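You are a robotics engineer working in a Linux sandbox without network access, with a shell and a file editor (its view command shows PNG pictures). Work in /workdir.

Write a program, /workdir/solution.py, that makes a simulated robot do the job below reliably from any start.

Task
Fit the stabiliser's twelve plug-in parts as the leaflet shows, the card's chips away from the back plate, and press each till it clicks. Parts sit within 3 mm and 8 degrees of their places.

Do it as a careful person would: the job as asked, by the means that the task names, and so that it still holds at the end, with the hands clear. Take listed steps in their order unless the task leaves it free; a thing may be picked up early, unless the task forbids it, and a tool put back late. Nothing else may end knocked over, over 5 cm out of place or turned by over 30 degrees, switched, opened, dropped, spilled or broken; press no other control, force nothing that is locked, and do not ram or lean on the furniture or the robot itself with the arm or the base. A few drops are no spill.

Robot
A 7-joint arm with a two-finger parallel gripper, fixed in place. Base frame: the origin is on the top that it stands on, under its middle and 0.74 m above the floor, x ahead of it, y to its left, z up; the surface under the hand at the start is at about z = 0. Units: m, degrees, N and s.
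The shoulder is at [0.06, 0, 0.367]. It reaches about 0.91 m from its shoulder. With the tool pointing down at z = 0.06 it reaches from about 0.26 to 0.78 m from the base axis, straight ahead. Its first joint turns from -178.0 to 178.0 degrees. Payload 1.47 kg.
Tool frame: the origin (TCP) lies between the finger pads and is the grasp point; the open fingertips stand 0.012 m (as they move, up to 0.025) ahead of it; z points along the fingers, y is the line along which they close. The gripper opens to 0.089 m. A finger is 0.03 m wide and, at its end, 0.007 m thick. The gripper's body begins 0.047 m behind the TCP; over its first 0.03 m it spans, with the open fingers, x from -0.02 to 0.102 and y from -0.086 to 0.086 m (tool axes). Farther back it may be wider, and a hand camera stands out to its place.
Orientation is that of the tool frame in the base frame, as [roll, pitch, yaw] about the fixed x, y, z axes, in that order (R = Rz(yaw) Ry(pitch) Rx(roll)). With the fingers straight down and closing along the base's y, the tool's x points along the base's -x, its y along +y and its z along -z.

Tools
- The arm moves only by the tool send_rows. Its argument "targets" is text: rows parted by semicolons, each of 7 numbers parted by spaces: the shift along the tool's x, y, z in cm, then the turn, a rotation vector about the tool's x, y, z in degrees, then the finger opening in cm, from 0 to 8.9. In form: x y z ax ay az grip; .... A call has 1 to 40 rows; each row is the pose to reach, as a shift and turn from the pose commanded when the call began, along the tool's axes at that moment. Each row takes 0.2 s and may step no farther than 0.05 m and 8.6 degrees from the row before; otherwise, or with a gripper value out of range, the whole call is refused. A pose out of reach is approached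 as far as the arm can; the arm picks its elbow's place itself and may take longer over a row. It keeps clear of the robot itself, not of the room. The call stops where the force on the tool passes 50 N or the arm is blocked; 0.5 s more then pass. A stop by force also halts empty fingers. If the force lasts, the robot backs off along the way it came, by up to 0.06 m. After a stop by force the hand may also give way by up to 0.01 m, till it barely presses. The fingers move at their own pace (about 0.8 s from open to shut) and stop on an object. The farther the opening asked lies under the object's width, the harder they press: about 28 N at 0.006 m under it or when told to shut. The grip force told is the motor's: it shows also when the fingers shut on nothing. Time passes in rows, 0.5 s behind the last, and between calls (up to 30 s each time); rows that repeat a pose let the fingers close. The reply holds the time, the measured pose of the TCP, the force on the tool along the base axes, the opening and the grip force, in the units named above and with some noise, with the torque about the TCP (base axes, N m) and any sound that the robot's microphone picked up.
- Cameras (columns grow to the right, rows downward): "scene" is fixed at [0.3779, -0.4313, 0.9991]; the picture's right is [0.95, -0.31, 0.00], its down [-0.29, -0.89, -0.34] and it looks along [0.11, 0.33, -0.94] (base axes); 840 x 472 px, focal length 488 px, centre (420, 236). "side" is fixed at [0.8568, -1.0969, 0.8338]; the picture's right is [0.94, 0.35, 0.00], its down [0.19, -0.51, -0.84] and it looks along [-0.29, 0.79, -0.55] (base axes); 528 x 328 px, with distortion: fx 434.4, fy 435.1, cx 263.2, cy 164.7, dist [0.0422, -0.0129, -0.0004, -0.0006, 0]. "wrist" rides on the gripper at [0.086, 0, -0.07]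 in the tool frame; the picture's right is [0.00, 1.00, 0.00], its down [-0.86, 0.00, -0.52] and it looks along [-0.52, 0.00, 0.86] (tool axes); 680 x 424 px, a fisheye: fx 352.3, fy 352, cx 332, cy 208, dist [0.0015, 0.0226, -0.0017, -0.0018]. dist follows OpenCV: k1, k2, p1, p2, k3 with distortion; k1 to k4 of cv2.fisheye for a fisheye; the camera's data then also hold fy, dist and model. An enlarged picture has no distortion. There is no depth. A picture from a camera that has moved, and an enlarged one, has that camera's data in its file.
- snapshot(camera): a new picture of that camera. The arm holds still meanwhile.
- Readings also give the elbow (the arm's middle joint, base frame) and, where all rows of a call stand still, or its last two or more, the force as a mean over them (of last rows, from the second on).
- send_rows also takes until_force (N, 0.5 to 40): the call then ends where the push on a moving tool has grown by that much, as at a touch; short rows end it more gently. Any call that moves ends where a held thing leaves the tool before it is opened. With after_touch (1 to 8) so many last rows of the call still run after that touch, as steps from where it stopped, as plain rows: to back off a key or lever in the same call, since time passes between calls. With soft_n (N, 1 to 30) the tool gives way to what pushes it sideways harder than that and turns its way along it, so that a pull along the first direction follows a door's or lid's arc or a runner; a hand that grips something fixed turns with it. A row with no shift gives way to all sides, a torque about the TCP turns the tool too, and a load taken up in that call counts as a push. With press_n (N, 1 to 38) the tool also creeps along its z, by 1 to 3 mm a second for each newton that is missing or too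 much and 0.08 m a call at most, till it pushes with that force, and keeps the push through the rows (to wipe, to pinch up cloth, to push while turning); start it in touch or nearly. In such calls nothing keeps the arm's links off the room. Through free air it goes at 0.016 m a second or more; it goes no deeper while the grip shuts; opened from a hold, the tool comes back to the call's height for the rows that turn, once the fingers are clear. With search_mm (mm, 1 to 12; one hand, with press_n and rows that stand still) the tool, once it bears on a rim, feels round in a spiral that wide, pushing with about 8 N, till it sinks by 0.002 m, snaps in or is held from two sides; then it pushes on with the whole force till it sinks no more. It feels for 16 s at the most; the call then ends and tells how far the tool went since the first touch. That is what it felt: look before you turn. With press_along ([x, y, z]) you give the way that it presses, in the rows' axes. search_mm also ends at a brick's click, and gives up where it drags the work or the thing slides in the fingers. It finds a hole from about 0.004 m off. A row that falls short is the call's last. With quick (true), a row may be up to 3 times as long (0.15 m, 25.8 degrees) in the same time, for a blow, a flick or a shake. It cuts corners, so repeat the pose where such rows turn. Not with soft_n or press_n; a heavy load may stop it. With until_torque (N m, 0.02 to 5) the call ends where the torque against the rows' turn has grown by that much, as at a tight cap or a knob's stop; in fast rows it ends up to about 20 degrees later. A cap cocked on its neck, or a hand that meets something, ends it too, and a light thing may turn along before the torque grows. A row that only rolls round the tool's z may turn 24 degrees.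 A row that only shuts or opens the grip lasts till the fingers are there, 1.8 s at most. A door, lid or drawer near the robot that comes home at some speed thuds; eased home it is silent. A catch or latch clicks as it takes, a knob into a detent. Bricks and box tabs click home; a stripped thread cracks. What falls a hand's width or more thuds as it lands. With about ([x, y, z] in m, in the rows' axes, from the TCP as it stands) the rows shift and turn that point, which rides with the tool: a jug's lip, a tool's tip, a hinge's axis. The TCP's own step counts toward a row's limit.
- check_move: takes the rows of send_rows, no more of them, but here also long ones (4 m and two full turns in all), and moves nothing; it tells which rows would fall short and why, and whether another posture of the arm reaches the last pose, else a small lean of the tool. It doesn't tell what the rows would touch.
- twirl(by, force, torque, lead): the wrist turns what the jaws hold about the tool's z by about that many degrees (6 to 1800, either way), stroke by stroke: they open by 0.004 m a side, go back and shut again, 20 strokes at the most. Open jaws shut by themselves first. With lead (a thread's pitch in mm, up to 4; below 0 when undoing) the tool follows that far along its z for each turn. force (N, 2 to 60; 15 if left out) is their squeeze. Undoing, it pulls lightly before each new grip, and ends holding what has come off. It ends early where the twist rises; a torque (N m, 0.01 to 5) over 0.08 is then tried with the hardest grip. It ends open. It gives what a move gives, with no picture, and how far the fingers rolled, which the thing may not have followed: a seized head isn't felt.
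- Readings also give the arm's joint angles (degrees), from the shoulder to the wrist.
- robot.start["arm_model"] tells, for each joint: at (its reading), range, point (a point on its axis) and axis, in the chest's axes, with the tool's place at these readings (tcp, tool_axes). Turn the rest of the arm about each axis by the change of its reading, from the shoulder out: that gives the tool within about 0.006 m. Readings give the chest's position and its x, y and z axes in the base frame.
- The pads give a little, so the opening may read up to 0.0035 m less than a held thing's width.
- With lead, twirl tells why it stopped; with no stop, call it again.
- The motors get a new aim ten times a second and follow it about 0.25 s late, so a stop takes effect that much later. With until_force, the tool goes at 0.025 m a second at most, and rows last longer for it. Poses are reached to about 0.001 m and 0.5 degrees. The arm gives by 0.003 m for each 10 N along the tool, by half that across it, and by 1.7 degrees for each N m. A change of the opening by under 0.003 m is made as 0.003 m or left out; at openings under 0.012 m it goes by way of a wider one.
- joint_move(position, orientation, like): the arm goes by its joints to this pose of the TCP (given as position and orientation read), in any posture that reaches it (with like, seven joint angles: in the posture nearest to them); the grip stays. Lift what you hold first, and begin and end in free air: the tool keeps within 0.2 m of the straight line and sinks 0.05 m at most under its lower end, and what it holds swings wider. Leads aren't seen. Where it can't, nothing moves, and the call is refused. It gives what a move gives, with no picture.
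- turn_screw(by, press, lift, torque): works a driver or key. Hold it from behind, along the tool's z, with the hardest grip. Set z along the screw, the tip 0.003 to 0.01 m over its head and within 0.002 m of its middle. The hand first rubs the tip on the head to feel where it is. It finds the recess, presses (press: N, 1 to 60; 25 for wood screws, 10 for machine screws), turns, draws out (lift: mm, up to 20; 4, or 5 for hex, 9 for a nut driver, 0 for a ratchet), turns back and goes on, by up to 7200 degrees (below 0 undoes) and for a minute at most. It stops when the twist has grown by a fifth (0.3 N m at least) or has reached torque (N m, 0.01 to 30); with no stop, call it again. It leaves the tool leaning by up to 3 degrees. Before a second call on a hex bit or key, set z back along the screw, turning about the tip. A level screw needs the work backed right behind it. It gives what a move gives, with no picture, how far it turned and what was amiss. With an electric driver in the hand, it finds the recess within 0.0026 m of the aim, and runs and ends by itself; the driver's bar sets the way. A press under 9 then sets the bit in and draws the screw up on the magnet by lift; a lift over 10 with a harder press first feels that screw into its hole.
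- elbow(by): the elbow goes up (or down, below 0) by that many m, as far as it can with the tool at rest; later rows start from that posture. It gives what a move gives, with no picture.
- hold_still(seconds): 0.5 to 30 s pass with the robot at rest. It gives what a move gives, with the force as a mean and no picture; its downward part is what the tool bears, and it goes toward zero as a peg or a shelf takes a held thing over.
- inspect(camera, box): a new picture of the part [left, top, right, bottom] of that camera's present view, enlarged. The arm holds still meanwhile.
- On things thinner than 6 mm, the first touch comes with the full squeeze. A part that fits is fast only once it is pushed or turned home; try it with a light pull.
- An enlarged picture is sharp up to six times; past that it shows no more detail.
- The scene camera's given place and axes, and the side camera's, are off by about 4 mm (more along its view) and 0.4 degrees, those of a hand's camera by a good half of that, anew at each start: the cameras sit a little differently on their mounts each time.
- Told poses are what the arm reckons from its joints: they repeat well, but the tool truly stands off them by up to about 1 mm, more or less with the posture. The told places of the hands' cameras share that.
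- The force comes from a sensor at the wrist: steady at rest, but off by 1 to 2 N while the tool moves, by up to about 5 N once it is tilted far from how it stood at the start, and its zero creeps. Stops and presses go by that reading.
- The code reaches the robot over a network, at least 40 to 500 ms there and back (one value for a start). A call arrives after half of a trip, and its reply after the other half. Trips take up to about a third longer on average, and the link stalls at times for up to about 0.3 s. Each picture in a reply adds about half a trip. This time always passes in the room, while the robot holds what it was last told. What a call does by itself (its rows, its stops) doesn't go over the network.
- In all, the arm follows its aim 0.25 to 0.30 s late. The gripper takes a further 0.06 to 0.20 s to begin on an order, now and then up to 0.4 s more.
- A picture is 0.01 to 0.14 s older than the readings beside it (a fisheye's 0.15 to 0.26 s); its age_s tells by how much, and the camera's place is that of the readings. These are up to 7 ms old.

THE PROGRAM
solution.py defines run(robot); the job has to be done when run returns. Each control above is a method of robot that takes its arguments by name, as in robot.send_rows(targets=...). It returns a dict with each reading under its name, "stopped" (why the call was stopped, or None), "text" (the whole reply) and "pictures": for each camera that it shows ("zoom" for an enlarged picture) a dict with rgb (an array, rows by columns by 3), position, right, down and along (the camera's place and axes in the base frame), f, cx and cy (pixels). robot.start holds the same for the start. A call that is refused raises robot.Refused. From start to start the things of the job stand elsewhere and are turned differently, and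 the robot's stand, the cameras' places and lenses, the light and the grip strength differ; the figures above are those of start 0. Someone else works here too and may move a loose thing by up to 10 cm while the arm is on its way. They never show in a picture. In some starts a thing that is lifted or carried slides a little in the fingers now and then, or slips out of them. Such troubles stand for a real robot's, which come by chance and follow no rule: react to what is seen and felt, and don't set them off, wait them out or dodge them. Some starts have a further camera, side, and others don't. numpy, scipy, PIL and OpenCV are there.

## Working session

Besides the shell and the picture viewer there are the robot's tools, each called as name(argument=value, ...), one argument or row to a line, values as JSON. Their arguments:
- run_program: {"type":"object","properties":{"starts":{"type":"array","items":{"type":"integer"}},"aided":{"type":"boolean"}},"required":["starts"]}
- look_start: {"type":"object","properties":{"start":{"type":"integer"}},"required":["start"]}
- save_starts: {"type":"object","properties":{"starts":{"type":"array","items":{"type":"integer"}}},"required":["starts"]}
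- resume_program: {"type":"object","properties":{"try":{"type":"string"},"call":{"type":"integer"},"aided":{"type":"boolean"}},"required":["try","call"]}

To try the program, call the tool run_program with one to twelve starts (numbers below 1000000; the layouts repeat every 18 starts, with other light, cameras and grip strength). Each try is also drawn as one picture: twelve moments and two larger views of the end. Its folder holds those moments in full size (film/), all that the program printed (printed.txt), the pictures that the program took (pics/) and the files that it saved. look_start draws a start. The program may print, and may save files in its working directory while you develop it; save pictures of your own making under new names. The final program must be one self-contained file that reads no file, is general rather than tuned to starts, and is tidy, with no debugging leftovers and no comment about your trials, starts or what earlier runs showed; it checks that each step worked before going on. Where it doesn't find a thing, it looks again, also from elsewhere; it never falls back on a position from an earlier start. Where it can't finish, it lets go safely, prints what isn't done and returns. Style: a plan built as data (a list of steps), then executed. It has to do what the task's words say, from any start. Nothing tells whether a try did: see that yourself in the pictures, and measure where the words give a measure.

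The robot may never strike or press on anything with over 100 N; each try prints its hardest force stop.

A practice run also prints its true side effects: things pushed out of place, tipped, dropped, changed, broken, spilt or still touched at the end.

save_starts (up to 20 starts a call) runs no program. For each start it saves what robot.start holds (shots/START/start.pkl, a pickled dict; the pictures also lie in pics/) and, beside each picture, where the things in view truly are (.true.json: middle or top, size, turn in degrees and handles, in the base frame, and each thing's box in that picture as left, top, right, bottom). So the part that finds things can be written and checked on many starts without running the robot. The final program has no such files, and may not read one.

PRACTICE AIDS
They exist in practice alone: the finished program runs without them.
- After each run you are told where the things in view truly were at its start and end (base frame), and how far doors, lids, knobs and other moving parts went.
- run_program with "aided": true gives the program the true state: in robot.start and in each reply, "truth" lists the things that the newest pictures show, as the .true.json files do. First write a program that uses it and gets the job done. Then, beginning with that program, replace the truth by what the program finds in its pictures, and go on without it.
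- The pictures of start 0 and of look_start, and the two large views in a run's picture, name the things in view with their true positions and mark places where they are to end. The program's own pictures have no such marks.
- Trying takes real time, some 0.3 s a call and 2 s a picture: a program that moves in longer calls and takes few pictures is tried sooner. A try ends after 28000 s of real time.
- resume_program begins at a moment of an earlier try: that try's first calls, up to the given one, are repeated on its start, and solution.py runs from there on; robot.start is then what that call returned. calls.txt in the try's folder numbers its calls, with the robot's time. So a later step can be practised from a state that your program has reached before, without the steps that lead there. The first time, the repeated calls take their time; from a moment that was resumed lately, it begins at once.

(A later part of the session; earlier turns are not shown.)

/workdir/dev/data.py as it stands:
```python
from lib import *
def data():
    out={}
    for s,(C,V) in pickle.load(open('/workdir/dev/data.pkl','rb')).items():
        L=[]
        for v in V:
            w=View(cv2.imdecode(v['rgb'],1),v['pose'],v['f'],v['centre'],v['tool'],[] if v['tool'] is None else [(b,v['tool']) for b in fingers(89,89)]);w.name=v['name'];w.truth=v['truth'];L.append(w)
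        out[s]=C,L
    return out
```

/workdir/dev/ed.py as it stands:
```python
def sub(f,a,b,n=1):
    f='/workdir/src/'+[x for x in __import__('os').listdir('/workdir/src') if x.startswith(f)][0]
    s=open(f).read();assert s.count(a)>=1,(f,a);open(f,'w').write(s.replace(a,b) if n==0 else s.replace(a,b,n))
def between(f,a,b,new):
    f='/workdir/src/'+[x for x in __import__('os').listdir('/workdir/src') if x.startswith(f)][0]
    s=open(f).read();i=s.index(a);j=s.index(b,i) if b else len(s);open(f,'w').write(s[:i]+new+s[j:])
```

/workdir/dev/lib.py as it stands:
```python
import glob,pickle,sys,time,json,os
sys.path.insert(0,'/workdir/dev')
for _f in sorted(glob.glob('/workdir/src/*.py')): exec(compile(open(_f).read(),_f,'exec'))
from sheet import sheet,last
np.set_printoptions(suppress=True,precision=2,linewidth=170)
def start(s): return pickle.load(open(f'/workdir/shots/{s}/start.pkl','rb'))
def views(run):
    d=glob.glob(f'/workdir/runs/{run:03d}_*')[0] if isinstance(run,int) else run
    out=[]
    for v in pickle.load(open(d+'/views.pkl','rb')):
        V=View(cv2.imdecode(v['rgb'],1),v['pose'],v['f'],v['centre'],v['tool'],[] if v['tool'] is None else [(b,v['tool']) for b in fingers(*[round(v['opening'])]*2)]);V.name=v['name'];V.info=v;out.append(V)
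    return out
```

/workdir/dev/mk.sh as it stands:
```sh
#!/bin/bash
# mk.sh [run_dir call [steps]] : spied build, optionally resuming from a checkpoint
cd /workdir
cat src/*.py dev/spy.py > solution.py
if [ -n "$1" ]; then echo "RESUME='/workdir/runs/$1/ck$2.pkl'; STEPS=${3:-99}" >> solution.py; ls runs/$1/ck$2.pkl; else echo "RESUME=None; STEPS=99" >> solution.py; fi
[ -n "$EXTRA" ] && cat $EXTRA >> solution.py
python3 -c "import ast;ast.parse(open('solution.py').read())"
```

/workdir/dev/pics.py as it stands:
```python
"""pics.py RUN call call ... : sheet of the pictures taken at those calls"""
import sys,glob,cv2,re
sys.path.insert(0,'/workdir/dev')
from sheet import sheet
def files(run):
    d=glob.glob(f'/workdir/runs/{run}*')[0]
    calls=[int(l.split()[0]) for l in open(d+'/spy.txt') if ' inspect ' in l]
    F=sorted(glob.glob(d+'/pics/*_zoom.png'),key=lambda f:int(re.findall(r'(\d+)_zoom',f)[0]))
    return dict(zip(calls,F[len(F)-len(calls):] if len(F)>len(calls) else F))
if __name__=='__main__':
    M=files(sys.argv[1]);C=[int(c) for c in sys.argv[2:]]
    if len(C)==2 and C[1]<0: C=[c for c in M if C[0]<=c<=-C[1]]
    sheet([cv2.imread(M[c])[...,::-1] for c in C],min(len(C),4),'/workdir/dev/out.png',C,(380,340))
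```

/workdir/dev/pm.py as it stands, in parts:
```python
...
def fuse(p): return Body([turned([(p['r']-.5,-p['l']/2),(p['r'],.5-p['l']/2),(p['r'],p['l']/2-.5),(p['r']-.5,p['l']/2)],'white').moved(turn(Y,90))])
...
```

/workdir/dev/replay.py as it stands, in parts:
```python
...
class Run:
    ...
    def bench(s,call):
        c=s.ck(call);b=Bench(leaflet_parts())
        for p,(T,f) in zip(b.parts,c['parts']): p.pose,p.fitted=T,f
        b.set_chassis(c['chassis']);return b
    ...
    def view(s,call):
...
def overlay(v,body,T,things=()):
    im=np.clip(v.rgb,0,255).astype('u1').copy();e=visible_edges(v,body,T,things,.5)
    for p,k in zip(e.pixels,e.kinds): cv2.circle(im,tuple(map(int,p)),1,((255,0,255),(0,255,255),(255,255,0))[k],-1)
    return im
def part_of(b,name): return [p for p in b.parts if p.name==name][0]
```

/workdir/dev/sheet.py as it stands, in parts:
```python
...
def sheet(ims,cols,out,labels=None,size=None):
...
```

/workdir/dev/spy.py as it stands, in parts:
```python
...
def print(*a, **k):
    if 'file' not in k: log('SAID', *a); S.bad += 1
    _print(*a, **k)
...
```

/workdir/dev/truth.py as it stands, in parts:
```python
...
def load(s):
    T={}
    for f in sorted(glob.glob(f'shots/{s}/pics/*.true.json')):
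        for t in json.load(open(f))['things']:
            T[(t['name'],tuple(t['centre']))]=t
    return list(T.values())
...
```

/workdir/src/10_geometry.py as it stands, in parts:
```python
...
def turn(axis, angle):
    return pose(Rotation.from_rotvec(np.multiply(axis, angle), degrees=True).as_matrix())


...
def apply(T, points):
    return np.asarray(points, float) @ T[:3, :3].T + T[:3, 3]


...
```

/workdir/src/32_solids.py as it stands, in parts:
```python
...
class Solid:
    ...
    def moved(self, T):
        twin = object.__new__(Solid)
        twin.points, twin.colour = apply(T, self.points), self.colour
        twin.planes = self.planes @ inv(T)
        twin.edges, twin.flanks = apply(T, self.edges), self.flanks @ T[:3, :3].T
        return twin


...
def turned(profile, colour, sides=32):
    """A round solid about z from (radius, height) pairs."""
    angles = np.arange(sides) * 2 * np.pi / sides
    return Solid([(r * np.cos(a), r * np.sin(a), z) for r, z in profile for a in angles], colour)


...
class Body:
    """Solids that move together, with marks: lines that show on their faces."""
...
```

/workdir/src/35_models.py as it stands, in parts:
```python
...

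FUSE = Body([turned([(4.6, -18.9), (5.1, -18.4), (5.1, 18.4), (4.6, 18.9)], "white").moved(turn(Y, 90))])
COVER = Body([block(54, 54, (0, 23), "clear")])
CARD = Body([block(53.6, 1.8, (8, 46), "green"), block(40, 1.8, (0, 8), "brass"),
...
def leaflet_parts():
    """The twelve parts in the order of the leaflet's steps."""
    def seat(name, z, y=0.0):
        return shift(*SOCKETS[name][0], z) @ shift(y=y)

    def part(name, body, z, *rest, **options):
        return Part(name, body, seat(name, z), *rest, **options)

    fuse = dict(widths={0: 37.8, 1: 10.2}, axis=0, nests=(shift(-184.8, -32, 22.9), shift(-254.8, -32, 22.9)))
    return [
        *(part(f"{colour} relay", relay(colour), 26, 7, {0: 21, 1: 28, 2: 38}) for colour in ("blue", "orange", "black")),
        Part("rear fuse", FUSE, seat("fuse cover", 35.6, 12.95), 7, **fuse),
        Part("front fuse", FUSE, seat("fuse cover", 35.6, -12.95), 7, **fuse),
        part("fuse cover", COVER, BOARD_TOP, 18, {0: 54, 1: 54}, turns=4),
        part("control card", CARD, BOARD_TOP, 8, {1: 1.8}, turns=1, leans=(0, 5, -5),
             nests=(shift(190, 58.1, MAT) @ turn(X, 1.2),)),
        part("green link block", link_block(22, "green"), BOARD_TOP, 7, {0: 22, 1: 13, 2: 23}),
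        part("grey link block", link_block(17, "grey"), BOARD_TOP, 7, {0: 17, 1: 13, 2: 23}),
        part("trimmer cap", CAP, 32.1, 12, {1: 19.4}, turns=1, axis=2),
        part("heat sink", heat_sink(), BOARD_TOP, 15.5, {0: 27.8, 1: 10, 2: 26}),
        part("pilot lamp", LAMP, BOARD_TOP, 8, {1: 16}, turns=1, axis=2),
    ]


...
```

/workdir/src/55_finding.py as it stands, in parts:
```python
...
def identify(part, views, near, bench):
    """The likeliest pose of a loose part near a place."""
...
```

```bash
cd /workdir/dev; cat > a1.py <<'E'
from replay import *
R=Run('028_start42');b=R.bench(301);p=part_of(b,'front fuse')
C=[c for c in R.M if 288<c<=304];V=[R.view(c) for c in C];p.pose=None
near=apply(b.chassis,[1.9,-289.4,4.5]);s=identify(p,V[:2],near,b)
ims=[np.clip(v.rgb,0,255).astype('u1') for v in V]+[overlay(v,p.body,s.pose) for v in V]
sheet(ims,5,'/workdir/dev/out.png',C+C,(300,260))
E
python3 a1.py; cat ../src/40_edges.py
```

```text
# --------------------------------------------------------------------------- fitting models to edges


@dataclass
class Edges:
    """Points on a body's edges as one view shows them, and what was found across each."""
    view: View
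    points: np.ndarray          # in the body's frame
    pixels: np.ndarray
    normals: np.ndarray         # in the picture, pointing out of the body
    colours: np.ndarray         # on the inner side
    kinds: np.ndarray           # OUTLINE, CREASE or MARK
    scale: float = 1.0
    offsets: np.ndarray = None  # the places searched along the normals
    strength: np.ndarray = None


OUTLINE, CREASE, MARK = range(3)


def visible_edges(view, body, T, others=(), spacing=1.0):
    eye = apply(inv(T), view.eye)
    facing = (body.flanks * (eye - body.edges[:, :1])).sum(-1) > 0
    sharp = (body.flanks[:, 0] * body.flanks[:, 1]).sum(-1) < 0.85
    lines = body.edges[(facing[:, 0] != facing[:, 1]) | (facing.all(1) & sharp)]
    plain = len(lines)
    lines = np.vstack([lines, np.reshape(body.marks, (-1, 2, 3))])
    lengths = np.linalg.norm(lines[:, 1] - lines[:, 0], axis=1)
    ends = np.cumsum(lengths)
    along = np.arange(spacing / 2, ends[-1], spacing)
    line = np.searchsorted(ends, along)
    direction = unit(lines[line, 1] - lines[line, 0])
    points = lines[line, 1] - direction * (ends[line] - along)[:, None]
    world = apply(T, points)
    pixels = view.project(world)
    tangent = view.project(apply(T, points + direction)) - pixels
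    keep = view.shows(pixels, 4) & (view.scale(world) > 0) & (np.linalg.norm(tangent, axis=1) > 0.3 * view.scale(world))
    points, world, pixels, is_mark = points[keep], world[keep], pixels[keep], line[keep] >= plain
    normals = unit(tangent[keep]) @ [[0, 1], [-1, 0]]
    sides = cast(view, np.vstack([pixels - normals * .6, pixels + normals * .6]), [(body, T), *others])
    depth, colour, normal = (np.stack(np.split(a, 2), 1) for a in sides)
    distance = np.linalg.norm(world - view.eye, axis=1)
    gap = np.minimum(depth - distance[:, None], 1e4)
    inner = np.abs(gap).argmin(1)
    rows = np.arange(len(points))
    slack = 1.3 + 3 / view.scale(world)
    keep = (np.abs(gap[rows, inner]) < slack) & (gap.min(1) > -slack)
    differs = colour[:, 0] != colour[:, 1]
    folds = (normal[:, 0] * normal[:, 1]).sum(1) < 0.85
    keep &= (differs | folds | is_mark) & np.isin(colour[rows, inner], body.colours)
    kinds = np.where(is_mark, MARK, np.where(differs, OUTLINE, CREASE))
    normals = normals * (1 - 2 * inner)[:, None]
    return Edges(view, points[keep], pixels[keep], normals[keep], colour[rows, inner][keep], kinds[keep])


def search_edges(edges, reach):
    """Fill in how much each place across the edges, up to `reach` pixels off, looks like one."""
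    stride = max(1.0, reach / 24)
    count = int(reach / stride) + 4
    across = np.arange(-count, count + 1) * stride
    tangents = edges.normals @ [[0, 1], [-1, 0]]
    profile = 0
    for slide in (-2, -1, 0, 1, 2):
        at = (edges.pixels + tangents * slide * stride)[:, None] + edges.normals[:, None] * across[:, None]
        at = at.astype(np.float32)
        profile = profile + cv2.remap(edges.view.rgb, at[..., 0], at[..., 1], cv2.INTER_LINEAR,
                                      borderMode=cv2.BORDER_REPLICATE) / 5
    slope = gaussian_filter1d(profile, 0.9, axis=1, order=1)
    slope /= gaussian_filter1d(profile, 2.5, axis=1) + 12
    bright = slope.mean(-1)
    step = np.sqrt(bright ** 2 + 3 * ((slope - bright[..., None]) ** 2).sum(-1))
    strength = np.minimum(step / 0.04, 1) * (1 + step)
    tints = tint(profile)
    for colour in set(edges.colours[edges.kinds == OUTLINE]):
        rows = (edges.colours == colour) & (edges.kinds == OUTLINE)
        like = likeness(tints[rows], colour)
        inside = np.roll(np.maximum(like, 0.75 * tinged(profile[rows], colour)), 3, 1)
        outside = np.roll(like, -3, 1)
        strength[rows] *= 0.3 + 0.7 * inside * (1 - 0.7 * outside)
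    before, after = np.roll(step, 1, 1), np.roll(step, -1, 1)
    peak = (step >= before) & (step > after)
    fine = (after - before) / (2 * np.maximum(2 * step - before - after, 1e-9))
    edges.offsets = (across + np.clip(fine, -.5, .5) * stride)[:, 3:-3]
    edges.strength = np.where(peak, strength, 0)[:, 3:-3]
    return edges


def match(edges, pixels, sigma):
    """For edge points now at `pixels`: the way to the likeliest edge along the normal, and its merit."""
    misses = edges.offsets - ((pixels - edges.pixels) * edges.normals).sum(1)[:, None]
    merit = edges.strength * np.exp(-(misses / sigma) ** 2 / 2)
    best = merit.argmax(1)
    rows = np.arange(len(best))
    return misses[rows, best], merit[rows, best]


def adjust(sets, project, spreads, reach, start=None):
    """Parameters (with the given prior spreads) that bring the edge sets onto what was found.

    project(x, i) gives the pixels of set i; reach is the search range in mm.
    """
    x = np.zeros(len(spreads)) if start is None else start.copy()
    scales = [e.scale for e in sets]
    base = [project(x, i) for i in range(len(sets))]
    slopes = [np.stack([((project(x + dx, i) - base[i]) * e.normals).sum(1) * 10
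                        for dx in np.eye(len(x)) / 10], 1) for i, e in enumerate(sets)]
    for share in (.7, .5, .35, .25, .18, .13, .1, .1):
        H, g = np.diag(1 / np.square(spreads)), -x / np.square(spreads)
        for i, e in enumerate(sets):
            sigma = max(reach * share * scales[i], 1.2)
            miss, merit = match(e, project(x, i), sigma)
            weight = merit * np.where(e.kinds == OUTLINE, 1, 0.3) / (sigma ** 2 + miss ** 2)
            H += slopes[i].T * weight @ slopes[i]
            g += slopes[i].T @ (weight * miss)
        x += np.linalg.solve(H, g)
    return x


def read_edges(view, body, T, others, reach, spacing=1.0):
    edges = visible_edges(view, body, T, others(view), spacing)
    if len(edges.points) < 6:
        return None
    edges.scale = np.median(view.scale(apply(T, edges.points)))
    return search_edges(edges, reach * edges.scale + 1)


def agreement(sets, T, weight=lambda edges: np.where(edges.kinds == OUTLINE, 1, 0.08)):
    """From 0 to 1, the share of the body's edges, as weighted, that the pictures bear out."""
    shown, total = 0, 3
    for e in sets:
        merits = match(e, e.view.project(apply(T, e.points)), max(0.25 * e.scale, 1.2))[1]
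        shown += (np.minimum(merits / 0.7, 1) * weight(e)).sum()
        total += weight(e).sum()
    return shown / total


def fit(views, body, T, others, freedom, spreads, reaches=(3, 1)):
    """The pose of a body that suits the views, and how well it does.

    freedom(T, x) is the pose that the parameters x make of T.
    """
    first, x, sets = T, np.zeros(len(spreads)), []
    for reach in reaches:
        spacing = max(1.0, body.radius / 25)
        sets = [e for e in (read_edges(v, body, T, others, reach, spacing) for v in views) if e]
        if not sets:
            return T, 0.0, sets
        x = adjust(sets, lambda x, i: sets[i].view.project(apply(freedom(first, x), sets[i].points)),
                   spreads, reach, x)
        T = freedom(first, x)
    return T, agreement(sets, T), sets


def about(body, frame=np.eye(4)):
    """Freedom to shift along the frame's axes and to turn about the body's middle."""
    def freedom(T, x):
        pivot = pose(frame[:3, :3], apply(T, body.middle))
        return pivot @ twist(x) @ inv(pivot) @ T
    return freedom
```

View /workdir/dev/out.png

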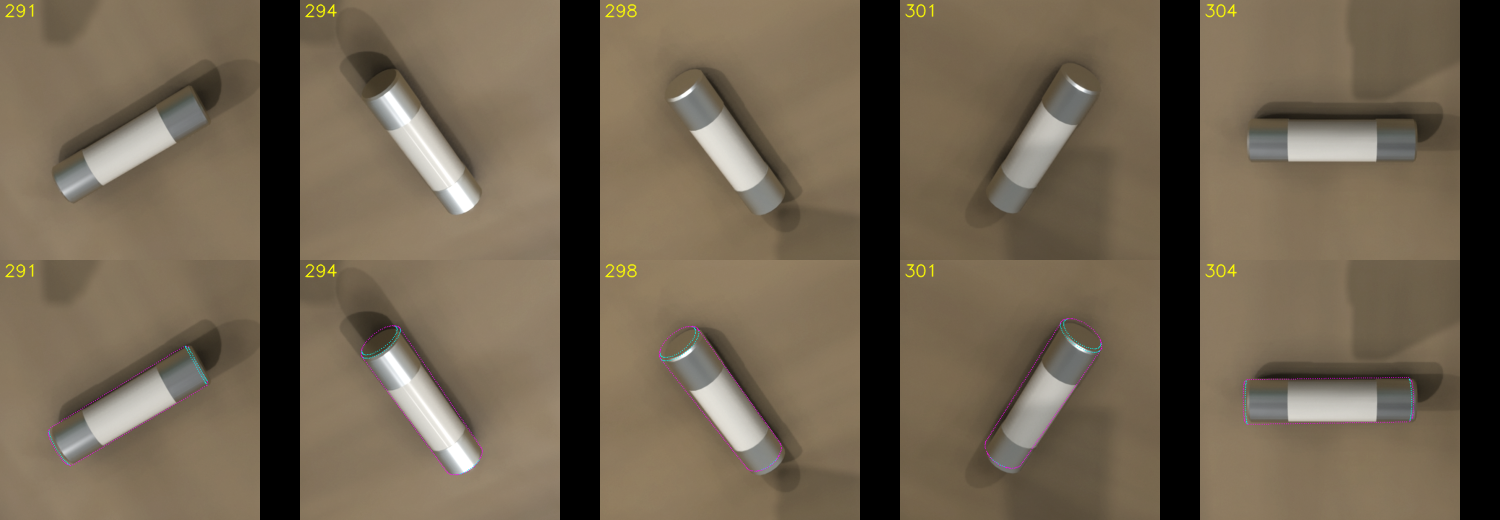

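```bash
cd /workdir/dev; cat > e1.py <<'E'
from ed import *
sub('35','''FUSE = Body([turned([(4.6, -18.9), (5.1, -18.4), (5.1, 18.4), (4.6, 18.9)], "white").moved(turn(Y, 90))])
''','''def fuse():
    barrel = turned([(4.6, -18.9), (5.1, -18.4), (5.1, 18.4), (4.6, 18.9)], "white").moved(turn(Y, 90))
    cap_rims = [[apply(turn(X, a), (x, 0, 5.1)) for a in (roll, roll + 15)]
                for x in (-9.6, 9.6) for roll in range(0, 360, 15)]
    return Body([barrel], cap_rims)


FUSE = fuse()
''')
sub('35','''    fuse = dict(''','''    cartridge = dict(''')
sub('35','**fuse)','**cartridge)',0)
E
python3 e1.py; timeout 300 python3 -u r1.py fuse | tail -30; cat h2.py | head -30; cat t10.py
```

```text
023 19 300 0.67/1.31/0.86 [ 0  0 10] err [0.1 0.1 0. ]  0s
023 19 336 0.66/1.31/0.86 [ 0  0 10] err [-0.1 -0.9  0. ]  0s
024 24 236 0.69/1.41/0.86 [ 0  0 10] err [ 0.1 -0.2 -0.1]  0s
024 24 245 0.71/1.43/0.86 [ 0  0 10] err [ 0.1 -0.3 -0.1]  0s
024 24 262 0.73/1.44/0.87 [ 0  0 10] err [ 0.2 -0.2 -0.1]  0s
024 24 280 0.71/1.40/0.85 [ 0  0 10] err [-0.  -0.2 -0.1]  0s
024 27 278 0.67/1.29/0.85 [ 0  0 10] err [-1.4  0.1  0.2]  0s
024 27 308 0.72/1.33/0.87 [ 0  0 10] err [-0.7 -0.3  0.3]  0s
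024 33 306 0.74/1.40/0.88 [ 0  0 10] err [-0.1  0.4 -0.2]  0s
024 33 335 0.76/1.48/0.87 [ 0  0 10] err [ 0.1  0.5 -0.3]  0s
024 34 232 0.74/1.42/0.88 [ 0  0 10] err [ 0.5 -0.8 -0.2]  0s
024 34 261 0.73/1.39/0.88 [ 0  0 10] err [ 0.3 -0.7 -0.4]  0s
026 22 221 0.66/1.28/0.87 [ 0  0 10] err [ 0.2  0.5 -0.5]  0s
026 22 250 0.70/1.36/0.85 [ 0  0 10] err [ 0.3  0.6 -0.6]  0s
026 52 290 0.74/1.43/0.85 [ 0  0 10] err [-0.   0.1 -0.3]  0s
026 52 318 0.66/1.35/0.86 [ 0  0 10] err [-0.1  0.  -0.4]  0s
028 20 211 0.78/1.47/0.85 [ 0  0 10] err [-0.1 -0.9  0.3]  0s
028 20 242 0.75/1.40/0.86 [ 0  0 10] err [ 0.1 -1.1  0.4]  0s
028 21 221 0.69/1.38/0.86 [ 0  0 10] err [ 0.1 -0.5  0.2]  0s
028 21 240 0.67/1.36/0.85 [ 0  0 10] err [-0.2 -0.7  0.2]  0s
028 21 277 0.79/1.45/0.04 [ 0  0 10] err [-0.7 -0.1  0.3]  1s
028 21 293 0.78/1.44/0.82 [ 0  0 10] err [-0.6 -0.4  0.2]  0s
028 25 235 0.70/1.36/0.89 [ 0  0 10] err [-0.3  0.8 -0.2]  0s
028 25 276 0.74/1.40/0.89 [ 0  0 10] err [-0.4  0.3 -0.3]  0s
028 25 284 0.75/1.42/0.90 [ 0  0 10] err [-0.6  0.2 -0.2]  0s
028 25 301 0.67/1.35/0.86 [ 0  0 10] err [-0.3 -0.1 -0.2]  0s
028 25 320 0.69/1.37/0.86 [ 0  0 10] err [-0.6  0.  -0.2]  0s
028 42 235 0.69/1.34/0.86 [ 0  0 10] err [-1.   0.5 -0.3]  0s
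028 42 271 0.63/1.27/0.84 [ 0  0 10] err [-1.1  0.3 -0.5]  0s
028 42 301 0.61/0.97/0.82 [ 0  1 10] err [-0.6  0.2 -0.2]  0s
from h1 import *
np.set_printoptions(precision=1)
for run,c,b,p,v,held in cases(['023_start19','023_start18']):
    things=functools.partial(b.in_sight,without=p);m=p.body.middle
    out=[];t=time.time()
    def d(h): 
        e=apply(h,m)-apply(held,m);return '%5.1f%5.1f%6.1f'%(e[0],e[2],untwist(h@inv(held))[4])
    for dx,dz,sw in ((0,0,0),(0,-3,0),(0,-7,0),(0,-5,6)):
        piv=shift(*apply(held,m));h=shift(dx,0,dz)@piv@turn(Y,sw)@inv(piv)@held
        out.append(d(between_pads(p,v,h,things)))
    print(c,f'{p.name:17s}',' |'.join(out),'%.1f'%(time.time()-t))
from data import *
from pm import draw
D=data();ims=[];lab=[]
for s in map(int,sys.argv[1:]):
    C,V=D[s];b=Bench(leaflet_parts());b.set_chassis(C)
    vs=[v for v in V if v.name=='scene'];g=colour_gains(vs,b.in_sight)
    for v in vs: v.rgb=balanced(v.rgb,g)
    TR=[v.truth for v in V if v.truth][::2]
    grid=apply(C,level_grid((-430,430),(-300,170),22,2.5));t0=time.time()
    B=[Backdrop(v,v.project(grid),grid,b.in_sight(v),2.5) for v in vs]
    for p in sorted(b.parts,key=lambda p:-p.body.radius):
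        t0=time.time();out=[]
        for c in likely_places(p,B,grid,[(apply(q.pose,q.body.middle),q.body.radius*.8) for q in b.parts if q.pose is not None])+[(C@n)[:3,3] for n in p.nests]:
            v=max(vs,key=lambda v:v.shows(v.project(ball(c,40))).sum()*1e4+v.f)
            r=identify(p,[v],c,b);out.append(r)
        tt=[np.array(t['centre'])*1000 for t in TR if t['name']==p.name or('cartr' in t['name'] and p.name.endswith('fuse'))]
        er=lambda r:min(np.linalg.norm((apply(r.pose,p.body.middle)-c)[:2]) for c in tt)
        out.sort(key=lambda r:-(r.merit+r.cover))
        if not out or er(out[0])>4 or out[0].outline<.8 or out[0].cover<.4 or any(r.merit+r.cover>1 and er(r)>9 for r in out[1:]): print(s,f'{p.name:17s}',' | '.join('%3.0f c%.2f o%.2f m%.2f'%(er(r),r.cover,r.outline,r.merit) for r in out[:4]),'t%.1f'%(time.time()-t0))
        if out: p.pose=out[0].pose
```

```bash
cd /workdir/dev; python3 -c "
from data import *
print(list(data().keys()))"; timeout 550 python3 -u t10.py $(python3 -c "
from data import *
print(*list(data().keys())[:5])") | cut -c1-150
```

```text
[0, 6, 1, 3, 4, 7, 8, 9]
0 control card        1 c0.37 o0.83 m1.13 |   1 c0.36 o0.83 m1.13 | 179 c-0.33 o0.43 m0.54 t1.0
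0 black relay         1 c0.84 o0.94 m1.09 |  14 c0.91 o0.78 m0.92 |   6 c0.90 o0.95 m0.80 |   3 c0.69 o0.59 m0.70 t1.4
0 heat sink           1 c1.00 o0.97 m1.43 | 180 c0.49 o0.54 m0.99 | 346 c0.70 o0.52 m0.73 | 284 c0.67 o0.49 m0.60 t1.6
0 rear fuse           1 c0.94 o0.91 m1.63 |   1 c0.94 o0.91 m1.63 |   1 c0.95 o0.92 m1.58 |   1 c0.94 o0.92 m1.58 t0.5
0 front fuse          1 c0.95 o0.92 m1.58 |   1 c0.94 o0.92 m1.58 | 435 c0.98 o0.66 m0.93 |   1 c-0.06 o0.92 m1.63 t0.5
6 blue relay          7 c0.98 o0.90 m1.05 |   5 c0.65 o0.61 m0.70 t0.8
6 orange relay        3 c0.53 o0.95 m1.11 |  10 c0.43 o0.59 m0.70 t0.6
6 heat sink           2 c0.96 o0.95 m1.44 | 495 c0.77 o0.68 m0.93 |  53 c0.33 o0.51 m1.03 | 432 c0.08 o0.47 m0.62 t1.6
6 rear fuse           3 c0.95 o0.91 m1.62 |   3 c0.95 o0.91 m1.62 |   2 c0.96 o0.93 m1.60 |   2 c0.96 o0.93 m1.60 t0.5
6 front fuse          2 c0.96 o0.93 m1.60 |   2 c0.96 o0.93 m1.60 |   2 c0.95 o0.93 m1.60 | 481 c0.93 o0.67 m0.90 t0.5
6 green link block    2 c0.93 o0.95 m1.10 | 357 c0.27 o0.91 m0.75 | 344 c0.25 o0.76 m0.59 | 342 c-1.00 o0.83 m0.65 t1.2
1 black relay         7 c0.87 o0.73 m0.86 | 256 c0.04 o0.81 m0.98 |  81 c-0.07 o0.35 m0.47 | 107 c-0.04 o0.23 m0.34 t1.3
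1 heat sink           1 c1.00 o0.93 m1.46 | 533 c0.73 o0.63 m0.77 | 464 c0.74 o0.55 m0.69 | 288 c0.35 o0.46 m0.82 t1.5
1 rear fuse           2 c0.95 o0.92 m1.62 |   2 c0.95 o0.92 m1.62 |   1 c0.95 o0.92 m1.54 |   1 c0.95 o0.92 m1.54 t0.5
1 front fuse          1 c0.95 o0.92 m1.54 |   1 c0.95 o0.92 m1.54 | 288 c0.97 o0.71 m0.84 |   2 c-0.06 o0.92 m1.61 t0.5
3 control card        0 c0.31 o0.84 m1.13 |   0 c0.30 o0.84 m1.13 |  68 c0.05 o0.33 m0.44 t0.9
3 black relay         6 c0.78 o0.94 m0.77 |   6 c0.77 o0.94 m0.77 | 243 c-0.24 o0.32 m0.44 |  83 c-0.01 o0.30 m0.08 t1.3
3 heat sink           2 c0.99 o0.95 m1.51 | 456 c0.66 o0.64 m0.83 | 390 c0.59 o0.57 m0.77 | 222 c0.28 o0.39 m0.73 t1.5
3 rear fuse           1 c0.96 o0.96 m1.57 |   1 c0.96 o0.96 m1.57 |   1 c0.96 o0.96 m1.57 |   1 c0.93 o0.96 m1.56 t0.5
3 front fuse          1 c0.93 o0.96 m1.56 |   1 c0.93 o0.96 m1.56 | 440 c0.96 o0.66 m0.93 |   1 c-0.05 o0.96 m1.57 t0.5
4 heat sink           0 c1.00 o0.91 m1.31 | 358 c0.72 o0.53 m0.74 | 287 c0.40 o0.50 m1.00 | 293 c0.78 o0.44 m0.61 t1.4
4 rear fuse           1 c0.97 o0.95 m1.54 |   1 c0.97 o0.95 m1.54 |   1 c0.97 o0.95 m1.54 |   1 c0.86 o0.91 m1.56 t0.5
4 front fuse          1 c0.86 o0.91 m1.56 |   1 c0.85 o0.91 m1.56 | 480 c0.96 o0.68 m0.92 |   1 c-0.05 o0.95 m1.54 t0.4
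```

```bash
cd /workdir; dev/mk.sh
```

```text
(no output)
```

run_program(
  starts=[23,43,44,28],
  aided=true,
)

```text
start 23: the program ran to its end; ended at 1216 s after 694 calls; force stops 1, the hardest at 50 N; side effects: none; picture: runs/029_start23/film.png
truly, at the start (base frame, m): blue relay middle [0.246, 0.366, 0.022], turned 41.0 degrees; orange relay middle [0.26, 0.301, 0.022], turned 145.0 degrees; black relay middle [0.326, 0.356, 0.022], turned 85.0 degrees; cartridge fuse middle [0.305, 0.24, 0.023], turned 0.0 degrees; cartridge fuse middle [0.235, 0.24, 0.023], turned 0.0 degrees; fuse cover middle [0.275, 0.15, 0.023], turned -93.0 degrees; control card middle [0.68, 0.326, 0.034], turned 0.0 degrees; green link block middle [0.7, 0.377, 0.018], turned -158.0 degrees; grey link block middle [0.508, 0.152, 0.018], turned 72.0 degrees; pilot lamp middle [0.568, 0.125, 0.019], turned 26.0 degrees; heat sink middle [0.617, 0.147, 0.016], turned -163.0 degrees; trimmer cap middle [0.726, 0.294, 0.019], turned -76.0 degrees; stabiliser chassis middle [0.49, 0.272, 0.036], turned 0.0 degrees; stabiliser job board middle [0.49, 0.26, 0.011], turned 0.0 degrees
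truly, at the end (base frame, m): blue relay middle [0.405, 0.276, 0.045], turned 0.0 degrees; orange relay middle [0.452, 0.276, 0.045], turned 180.0 degrees; black relay middle [0.499, 0.276, 0.045], turned -180.0 degrees; cartridge fuse middle [0.418, 0.225, 0.036], turned 0.0 degrees; cartridge fuse middle [0.418, 0.199, 0.036], turned 0.0 degrees; fuse cover middle [0.418, 0.212, 0.035], turned 0.0 degrees; control card middle [0.562, 0.279, 0.046], turned 0.0 degrees; green link block middle [0.485, 0.2, 0.035], turned 0.0 degrees; grey link block middle [0.532, 0.2, 0.035], turned 0.0 degrees; pilot lamp middle [0.482, 0.235, 0.036], turned 143.0 degrees; heat sink middle [0.532, 0.24, 0.036], turned 180.0 degrees; trimmer cap middle [0.58, 0.21, 0.041], turned 57.0 degrees
blue relay: it slipped out of the fingers
grey link block: it no longer lies where it was seen
All twelve parts are fitted.

start 43: the program ran to its end; ended at 1223 s after 643 calls; force stops 0; side effects: none; picture: runs/029_start43/film.png
truly, at the start (base frame, m): blue relay middle [0.53, 0.408, 0.022], turned -63.0 degrees; orange relay middle [0.725, 0.338, 0.022], turned -164.0 degrees; black relay middle [0.625, 0.309, 0.022], turned -56.0 degrees; cartridge fuse middle [0.59, 0.392, 0.023], turned -135.0 degrees; cartridge fuse middle [0.64, 0.442, 0.023], turned -135.0 degrees; fuse cover middle [0.437, 0.42, 0.023], turned 146.0 degrees; control card middle [0.386, 0.066, 0.034], turned -135.0 degrees; green link block middle [0.385, 0.131, 0.018], turned -60.0 degrees; grey link block middle [0.248, 0.168, 0.018], turned 175.0 degrees; pilot lamp middle [0.295, 0.263, 0.019], turned -56.0 degrees; heat sink middle [0.334, -0.015, 0.016], turned -163.0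 degrees; trimmer cap middle [0.233, 0.217, 0.019], turned -119.0 degrees
truly, at the end (base frame, m): blue relay middle [0.546, 0.297, 0.045], turned 44.0 degrees; orange relay middle [0.512, 0.263, 0.045], turned -134.0 degrees; black relay middle [0.479, 0.23, 0.045], turned -135.0 degrees; cartridge fuse middle [0.501, 0.324, 0.036], turned -135.0 degrees; cartridge fuse middle [0.482, 0.342, 0.036], turned -135.0 degrees; fuse cover middle [0.491, 0.333, 0.035], turned 135.0 degrees; control card middle [0.437, 0.183, 0.046], turned -135.0 degrees; green link block middle [0.435, 0.294, 0.035], turned -135.0 degrees; grey link block middle [0.402, 0.261, 0.035], turned -135.0 degrees; pilot lamp middle [0.462, 0.271, 0.036], turned 26.0 degrees; heat sink middle [0.43, 0.232, 0.036], turned 45.0 degrees; trimmer cap middle [0.375, 0.22, 0.041], turned -135.0 degrees
heat sink: the arm fell short of its aim
All twelve parts are fitted.

start 44: the program ran to its end; ended at 716 s after 380 calls; force stops 0; side effects: none; picture: runs/029_start44/film.png
truly, at the start (base frame, m): blue relay middle [0.342, 0.13, 0.022], turned 142.0 degrees; orange relay middle [0.211, 0.315, 0.03], turned 0.0 degrees; black relay middle [0.339, 0.292, 0.022], turned 145.0 degrees; cartridge fuse middle [0.305, 0.24, 0.023], turned 0.0 degrees; cartridge fuse middle [0.235, 0.24, 0.023], turned 0.0 degrees; fuse cover middle [0.274, 0.16, 0.023], turned -46.0 degrees; control card middle [0.68, 0.326, 0.034], turned 0.0 degrees; green link block middle [0.703, 0.4, 0.018], turned -12.0 degrees; grey link block middle [0.592, 0.135, 0.018], turned 123.0 degrees; pilot lamp middle [0.658, 0.091, 0.013], turned -96.0 degrees; heat sink middle [0.484,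 0.143, 0.016], turned 118.0 degrees; trimmer cap middle [0.74, 0.334, 0.019], turned 68.0 degrees; stabiliser chassis middle [0.49, 0.272, 0.036], turned 0.0 degrees; stabiliser leaflet middle [0.487, 0.527, 0.133], turned 0.0 degrees; stabiliser job board middle [0.49, 0.26, 0.011], turned 0.0 degrees
truly, at the end (base frame, m): blue relay middle [0.405, 0.276, 0.045], turned 0.0 degrees; orange relay middle [0.452, 0.276, 0.045], turned 0.0 degrees; black relay middle [0.499, 0.276, 0.045], turned 0.0 degrees; cartridge fuse middle [0.418, 0.225, 0.036], turned 0.0 degrees; cartridge fuse middle [0.418, 0.199, 0.036], turned 180.0 degrees; fuse cover middle [0.418, 0.212, 0.035], turned 0.0 degrees; control card middle [0.656, 0.285, 0.014], turned -6.0 degrees; green link block middle [0.703, 0.4, 0.018], turned -12.0 degrees; grey link block middle [0.592, 0.135, 0.018], turned 123.0 degrees; pilot lamp middle [0.658, 0.091, 0.013], turned -96.0 degrees; heat sink middle [0.484, 0.143, 0.016], turned 118.0 degrees; trimmer cap middle [0.74, 0.334, 0.019], turned 68.0 degrees; stabiliser job board middle [0.49, 0.26, 0.011], turned 0.0 degrees; stabiliser chassis middle [0.49, 0.272, 0.036], turned 0.0 degrees; stabiliser leaflet middle [0.487, 0.527, 0.133], turned 0.0 degrees
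orange relay: it no longer lies where it was seen
control card: it slipped out of the fingers
control card: the fingers cannot get at it
control card: the fingers cannot get at it
control card: the fingers cannot get at it
52, in call
    if S.bad > LIMIT or time.time() - S.t > 2000: raise RuntimeError('dev limit')
                                                  ^^^^^^^^^^^^^^^^^^^^^^^^^^^^^^^
RuntimeError: dev limit

start 28: the program ran to its end; ended at 1385 s after 786 calls; force stops 0; side effects: none; picture: runs/029_start28/film.png
truly, at the start (base frame, m): blue relay middle [0.286, 0.239, 0.022], turned 50.0 degrees; orange relay middle [0.169, 0.448, 0.022], turned 21.0 degrees; black relay middle [0.419, 0.449, 0.022], turned 73.0 degrees; cartridge fuse middle [0.255, 0.29, 0.023], turned 0.0 degrees; cartridge fuse middle [0.185, 0.29, 0.023], turned 0.0 degrees; fuse cover middle [0.262, 0.172, 0.023], turned -173.0 degrees; control card middle [0.63, 0.376, 0.034], turned 0.0 degrees; green link block middle [0.495, 0.444, 0.018], turned 104.0 degrees; grey link block middle [0.67, 0.43, 0.018], turned -171.0 degrees; pilot lamp middle [0.727, 0.242, 0.019], turned -126.0 degrees; heat sink middle [0.59, 0.227, 0.016], turned 167.0 degrees; trimmer cap middle [0.649, 0.232, 0.019], turned -86.0 degrees; stabiliser chassis middle [0.44, 0.322, 0.036], turned 0.0 degrees; stabiliser job board middle [0.44, 0.31, 0.011], turned 0.0 degrees; stabiliser leaflet middle [0.44, 0.58, 0.133], turned 0.0 degrees
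truly, at the end (base frame, m): blue relay middle [0.356, 0.326, 0.045], turned 0.0 degrees; orange relay middle [0.402, 0.325, 0.046], turned 0.0 degrees; black relay middle [0.449, 0.326, 0.045], turned 0.0 degrees; cartridge fuse middle [0.368, 0.275, 0.036], turned 0.0 degrees; cartridge fuse middle [0.368, 0.249, 0.036], turned -180.0 degrees; fuse cover middle [0.369, 0.262, 0.035], turned -90.0 degrees; control card middle [0.513, 0.329, 0.046], turned 0.0 degrees; green link block middle [0.436, 0.25, 0.035], turned 180.0 degrees; grey link block middle [0.483, 0.25, 0.035], turned 0.0 degrees; pilot lamp middle [0.433, 0.285, 0.036], turned -87.0 degrees; heat sink middle [0.483, 0.29, 0.036], turned 0.0 degrees; trimmer cap middle [0.531, 0.26, 0.041], turned 128.0 degrees
blue relay: it slipped out of the fingers
grey link block: the fingers did not close on it
heat sink: it slipped out of the fingers
All twelve parts are fitted.
```

```bash
cd /workdir; dev/show.sh 029; grep -n "CONTROL CARD" -A30 runs/029_start44/log.txt | cut -c1-180 | head -40; awk '$1>=330 && $1<=352' runs/029_start44/spy.txt | cut -c1-200
```

```text
== 029_start23
 F F survey
44 blue relay: UP6.3 F F SE0.2 [0.0/22.3  stopped in row 1: the held thing left the tool] <85 it slipped out of the fingers> survey UP6.4 F F SE0.2 snap
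150 orange relay: UP9.1 SE0.2 (197 in hand [-0.1 -0.   3.9] truth-est [-0.4  0.2  1.6]) snap
205 black relay: UP6.8 F SE0.2 (250 in hand [-0.4 -0.   5.6] truth-est [-0.4  0.9  1.3]) snap p
259 rear fuse: SE4.8 snap p
290 front fuse: SE6.1 [38.0/28.0  stopped in row 4: the force on the tool passed its limit at 50 N (the readings are from after the stop)] p tip snap p
327 fuse cover: SE1.6 snap p
356 control card: SE1.2 snap p
387 green link block: LY15.6 UP8.9 SE0.2 snap p
467 grey link block: LY16.6 <477 it no longer lies where it was seen> (485 study no) survey UP9.4 SE0.1 snap p
549 trimmer cap: SE2.2 snap p p
581 heat sink: UP11.7 SE0.8 snap p
631 pilot lamp: UP8.2 (638 flip astray) F SE1.0 snap p <694 All twelve parts are fitted.>
694 end: 587
== 029_start28
 F F survey
42 blue relay: (45 swing off) UP10.0 F F SE0.2 [0.0/22.9  stopped in row 4: the held thing left the tool] <83 it slipped out of the fingers> survey SE0.2 snap
125 orange relay: LY11.5 UP6.4 F F SE0.2 snap
200 black relay: LY13.7 UP6.4 F F SE0.2 p p snap p p
278 rear fuse: SE4.8 snap
309 front fuse: SE5.4 snap p
341 fuse cover: SE1.7 snap p
373 control card: SE1.2 snap p
401 green link block: LY16.1 UP8.6 SE0.2 snap p
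480 grey link block: LY15.5 <496 the fingers did not close on it> (505 study no) survey LY14.5 UP8.6 SE0.1 snap p
591 trimmer cap: SE1.3 snap
621 heat sink: LY18.4 [0.0/19.9  stopped in row 5: the held thing left the tool] <643 it slipped out of the fingers> survey UP10.7 SE0.8 (696 in hand [0.1 0.  2.1] truth-est [-0.9  0.2 -0.3]) snap p
705 pilot lamp: LY13.3 UP8.2 F F SE1.0 snap p <786 All twelve parts are fitted.>
786 end: 690
== 029_start43
 F F survey
40 blue relay: UP6.7 SE0.2 snap
91 orange relay: LY12.3 UP6.5 SE0.2 snap
170 black relay: UP6.9 SE0.2 snap
233 rear fuse: SE4.6 p p tip snap p
270 front fuse: SE8.2 p p tip snap p
306 fuse cover: SE0.4 snap p
339 control card: SE1.4 snap
369 green link block: LY15.9 UP8.5 SE0.2 snap
440 grey link block: (442 swing off) UP9.5 SE0.1 snap p
491 trimmer cap: SE2.3 snap p
522 heat sink: (525 swing off) UP11.5 (533 flip astray) (546 glide short) (546 swing no) <546 the arm fell short of its aim> (549 flip astray) SE0.8 snap p
584 pilot lamp: UP8.7 SE1.0 snap p <643 All twelve parts are fitted.>
643 end: 569
== 029_start44
 F F survey
42 blue relay: (44 swing off) UP11.2 (51 swing no) F SE0.2 snap
97 orange relay: SE0.4 <106 it no longer lies where it was seen> (114 study no) survey UP9.7 F F SE0.2 snap
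173 black relay: UP10.5 SE0.2 snap
226 rear fuse: SE4.8 snap p
257 front fuse: SE5.8 snap p
289 fuse cover: SE1.5 (310 in hand [ 0.8 -0.2  2.3] truth-est [ 0.3  0.3 -0.6]) snap p
322 control card: SE1.2 [0.0/22.5  stopped in row 4: the held thing left the tool] <339 it slipped out of the fingers> survey <356 the fingers cannot get at it> <364 the fingers cannot get at it> survey <380 the fingers cannot get at it> !!  381 dev limit
381 end: 381
96: 322 CONTROL CARD real 324
97- 328  study True ['0.93/1.21/0.47', '0.96/1.24/0.40'] at [190.9  53.6  34.3] up [ 0  0 10] truth-est [-0.5  1.8 -0. ]
98- 328  move seat cost 1.2 w 1.8 16 16 lean 0 0 tip [ 0.   0.  29.5]
99- 332  glance 0.77 [-1.9 -0.3  0. ]
100- 337  picked 2.0 24N
101- 339    *  F=[0.1, 0.0, -0.4] w=0.0/22.5  stopped in row 4: the held thing left the tool 
102- 339 SAID control card: it slipped out of the fingers
103: 341 CONTROL CARD real 338
104- 350  survey; missing []
105- 356  study True ['0.97/1.09/0.65', '0.84/0.99/0.64'] at [165.5  13.2  13.6] up [ 1 10  0] truth-est [0.9 1.3 0.5]
106- 356 SAID control card: the fingers cannot get at it
107: 358 CONTROL CARD real 356
108- 364  study True ['0.97/1.07/0.63', '0.84/1.00/0.63'] at [165.3  13.5  13.8] up [ 1 10  0] truth-est [1.1 0.9 0.4]
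109- 364 SAID control card: the fingers cannot get at it
110- 374  survey; missing []
111: 374 CONTROL CARD real 371
112- 380  study True ['0.97/1.09/0.65', '0.79/0.93/0.63'] at [165.7  13.3  13.7] up [ 1 10  0] truth-est [0.8 1.2 0.5]
113- 380 SAID control card: the fingers cannot get at it
114- 381 dev limit
115- 381 END real 381
330 send_rows 2 {} t=631.0 p=[680.  327.4 110.4] F=[0.0, 0.3, -0.7] w=17.9/0.2   
331 hold_still  {'seconds': 0.5} t=632.3 p=[680.  327.4 110.4] F=[0.0, 0.2, -0.7] w=17.9/0.1   
332 inspect {'camera': 'wrist', 'box': [245, 106, 434, 273]}
333 send_rows 2 {} t=634.0 p=[678.7 326.6  95. ] F=[0.1, 0.1, -0.5] w=17.9/0.1   
334 send_rows 7 {'until_force': 5} t=636.1 p=[678.6 327.1  67.7] F=[-0.1, 0.3, -0.5] w=17.9/0.0   
335 send_rows 4 {'until_force': 3} t=637.7 p=[679.  326.6  65.8] F=[-0.3, 0.1, -0.6] w=17.9/0.1   
336 send_rows 2 {} t=639.3 p=[678.8 327.3  65.7] F=[-0.2, 2.4, -0.4] w=2.0/24.0   
337 send_rows 5 {} t=641.1 p=[678.2 326.1  90. ] F=[-0.2, 0.0, -0.9] w=2.0/23.8   
338 send_rows 1 {} t=642.1 p=[678.1 326.4  96.4] F=[-0.1, 0.0, -1.0] w=2.0/24.2   
339 send_rows 9 {} t=643.5 p=[611.1 297.2 109.3] F=[0.1, 0.0, -0.4] w=0.0/22.5  stopped in row 4: the held thing left the tool 
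340 send_rows 2 {} t=645.0 p=[611.1 297.2 109.3] F=[-0.1, 0.0, -0.6] w=6.0/0.0   
341 send_rows 2 {} t=646.1 p=[610.6 297.2 118.9] F=[-0.1, 0.1, -1.1] w=6.0/0.2   
342 send_rows 18 {} t=650.6 p=[ 331.4 -224.   259.3] F=[-0.3, 0.2, -0.7] w=88.8/0.0   
343 joint_move  {} t=652.2 p=[ 331.4 -223.2  259.6] F=[-0.1, -0.2, -0.7] w=88.8/0.1   
344 hold_still  {'seconds': 0.5} t=653.5 p=[ 331.5 -223.2  259.8] F=[-0.1, 0.1, -0.7] w=88.8/0.0   
345 inspect {'camera': 'scene', 'box': [157, 88, 394, 301]}
346 inspect {'camera': 'scene', 'box': [231, 2, 453, 192]}
347 inspect {'camera': 'scene', 'box': [277, 148, 520, 377]}
348 inspect {'camera': 'scene', 'box': [347, 56, 574, 259]}
349 inspect {'camera': 'scene', 'box': [407, 213, 655, 460]}
350 inspect {'camera': 'scene', 'box': [472, 113, 704, 333]}
351 send_rows 18 {} t=664.0 p=[629.9 268.6 110.7] F=[0.0, 0.1, -0.5] w=88.8/0.0   
352 hold_still  {'seconds': 0.5} t=665.3 p=[630.1 268.3 110.9] F=[0.0, 0.0, -0.5] w=88.8/0.0   
```

```bash
cd /workdir/dev; cat > a1.py <<'E'
from replay import *
R=Run('029_start44');b=R.bench(380);p=part_of(b,'control card')
C=[c for c in R.M if 350<c<=380 and 'wrist' in R.lines[c]][:4];V=[R.view(c) for c in C]
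print(p.pose,apply(p.pose,p.body.points)[:,2].min())
ims=[np.clip(v.rgb,0,255).astype('u1') for v in V]+[overlay(v,p.body,p.pose) for v in V]
sheet(ims,4,'/workdir/dev/out.png',C+C,(400,360))
E
python3 a1.py; python3 - <<'E'
import json
for t in json.load(open('/workdir/shots/8/pics/000_scene.true.json')) if True else []:
    if 'card' in str(t): print(t)
E
```

```text
[[  0.99  -0.06  -0.1  657.07]
 [ -0.1   -0.    -0.99 306.94]
 [  0.06   1.    -0.01  16.85]
 [  0.     0.     0.     1.  ]] 10.670153172845692
```

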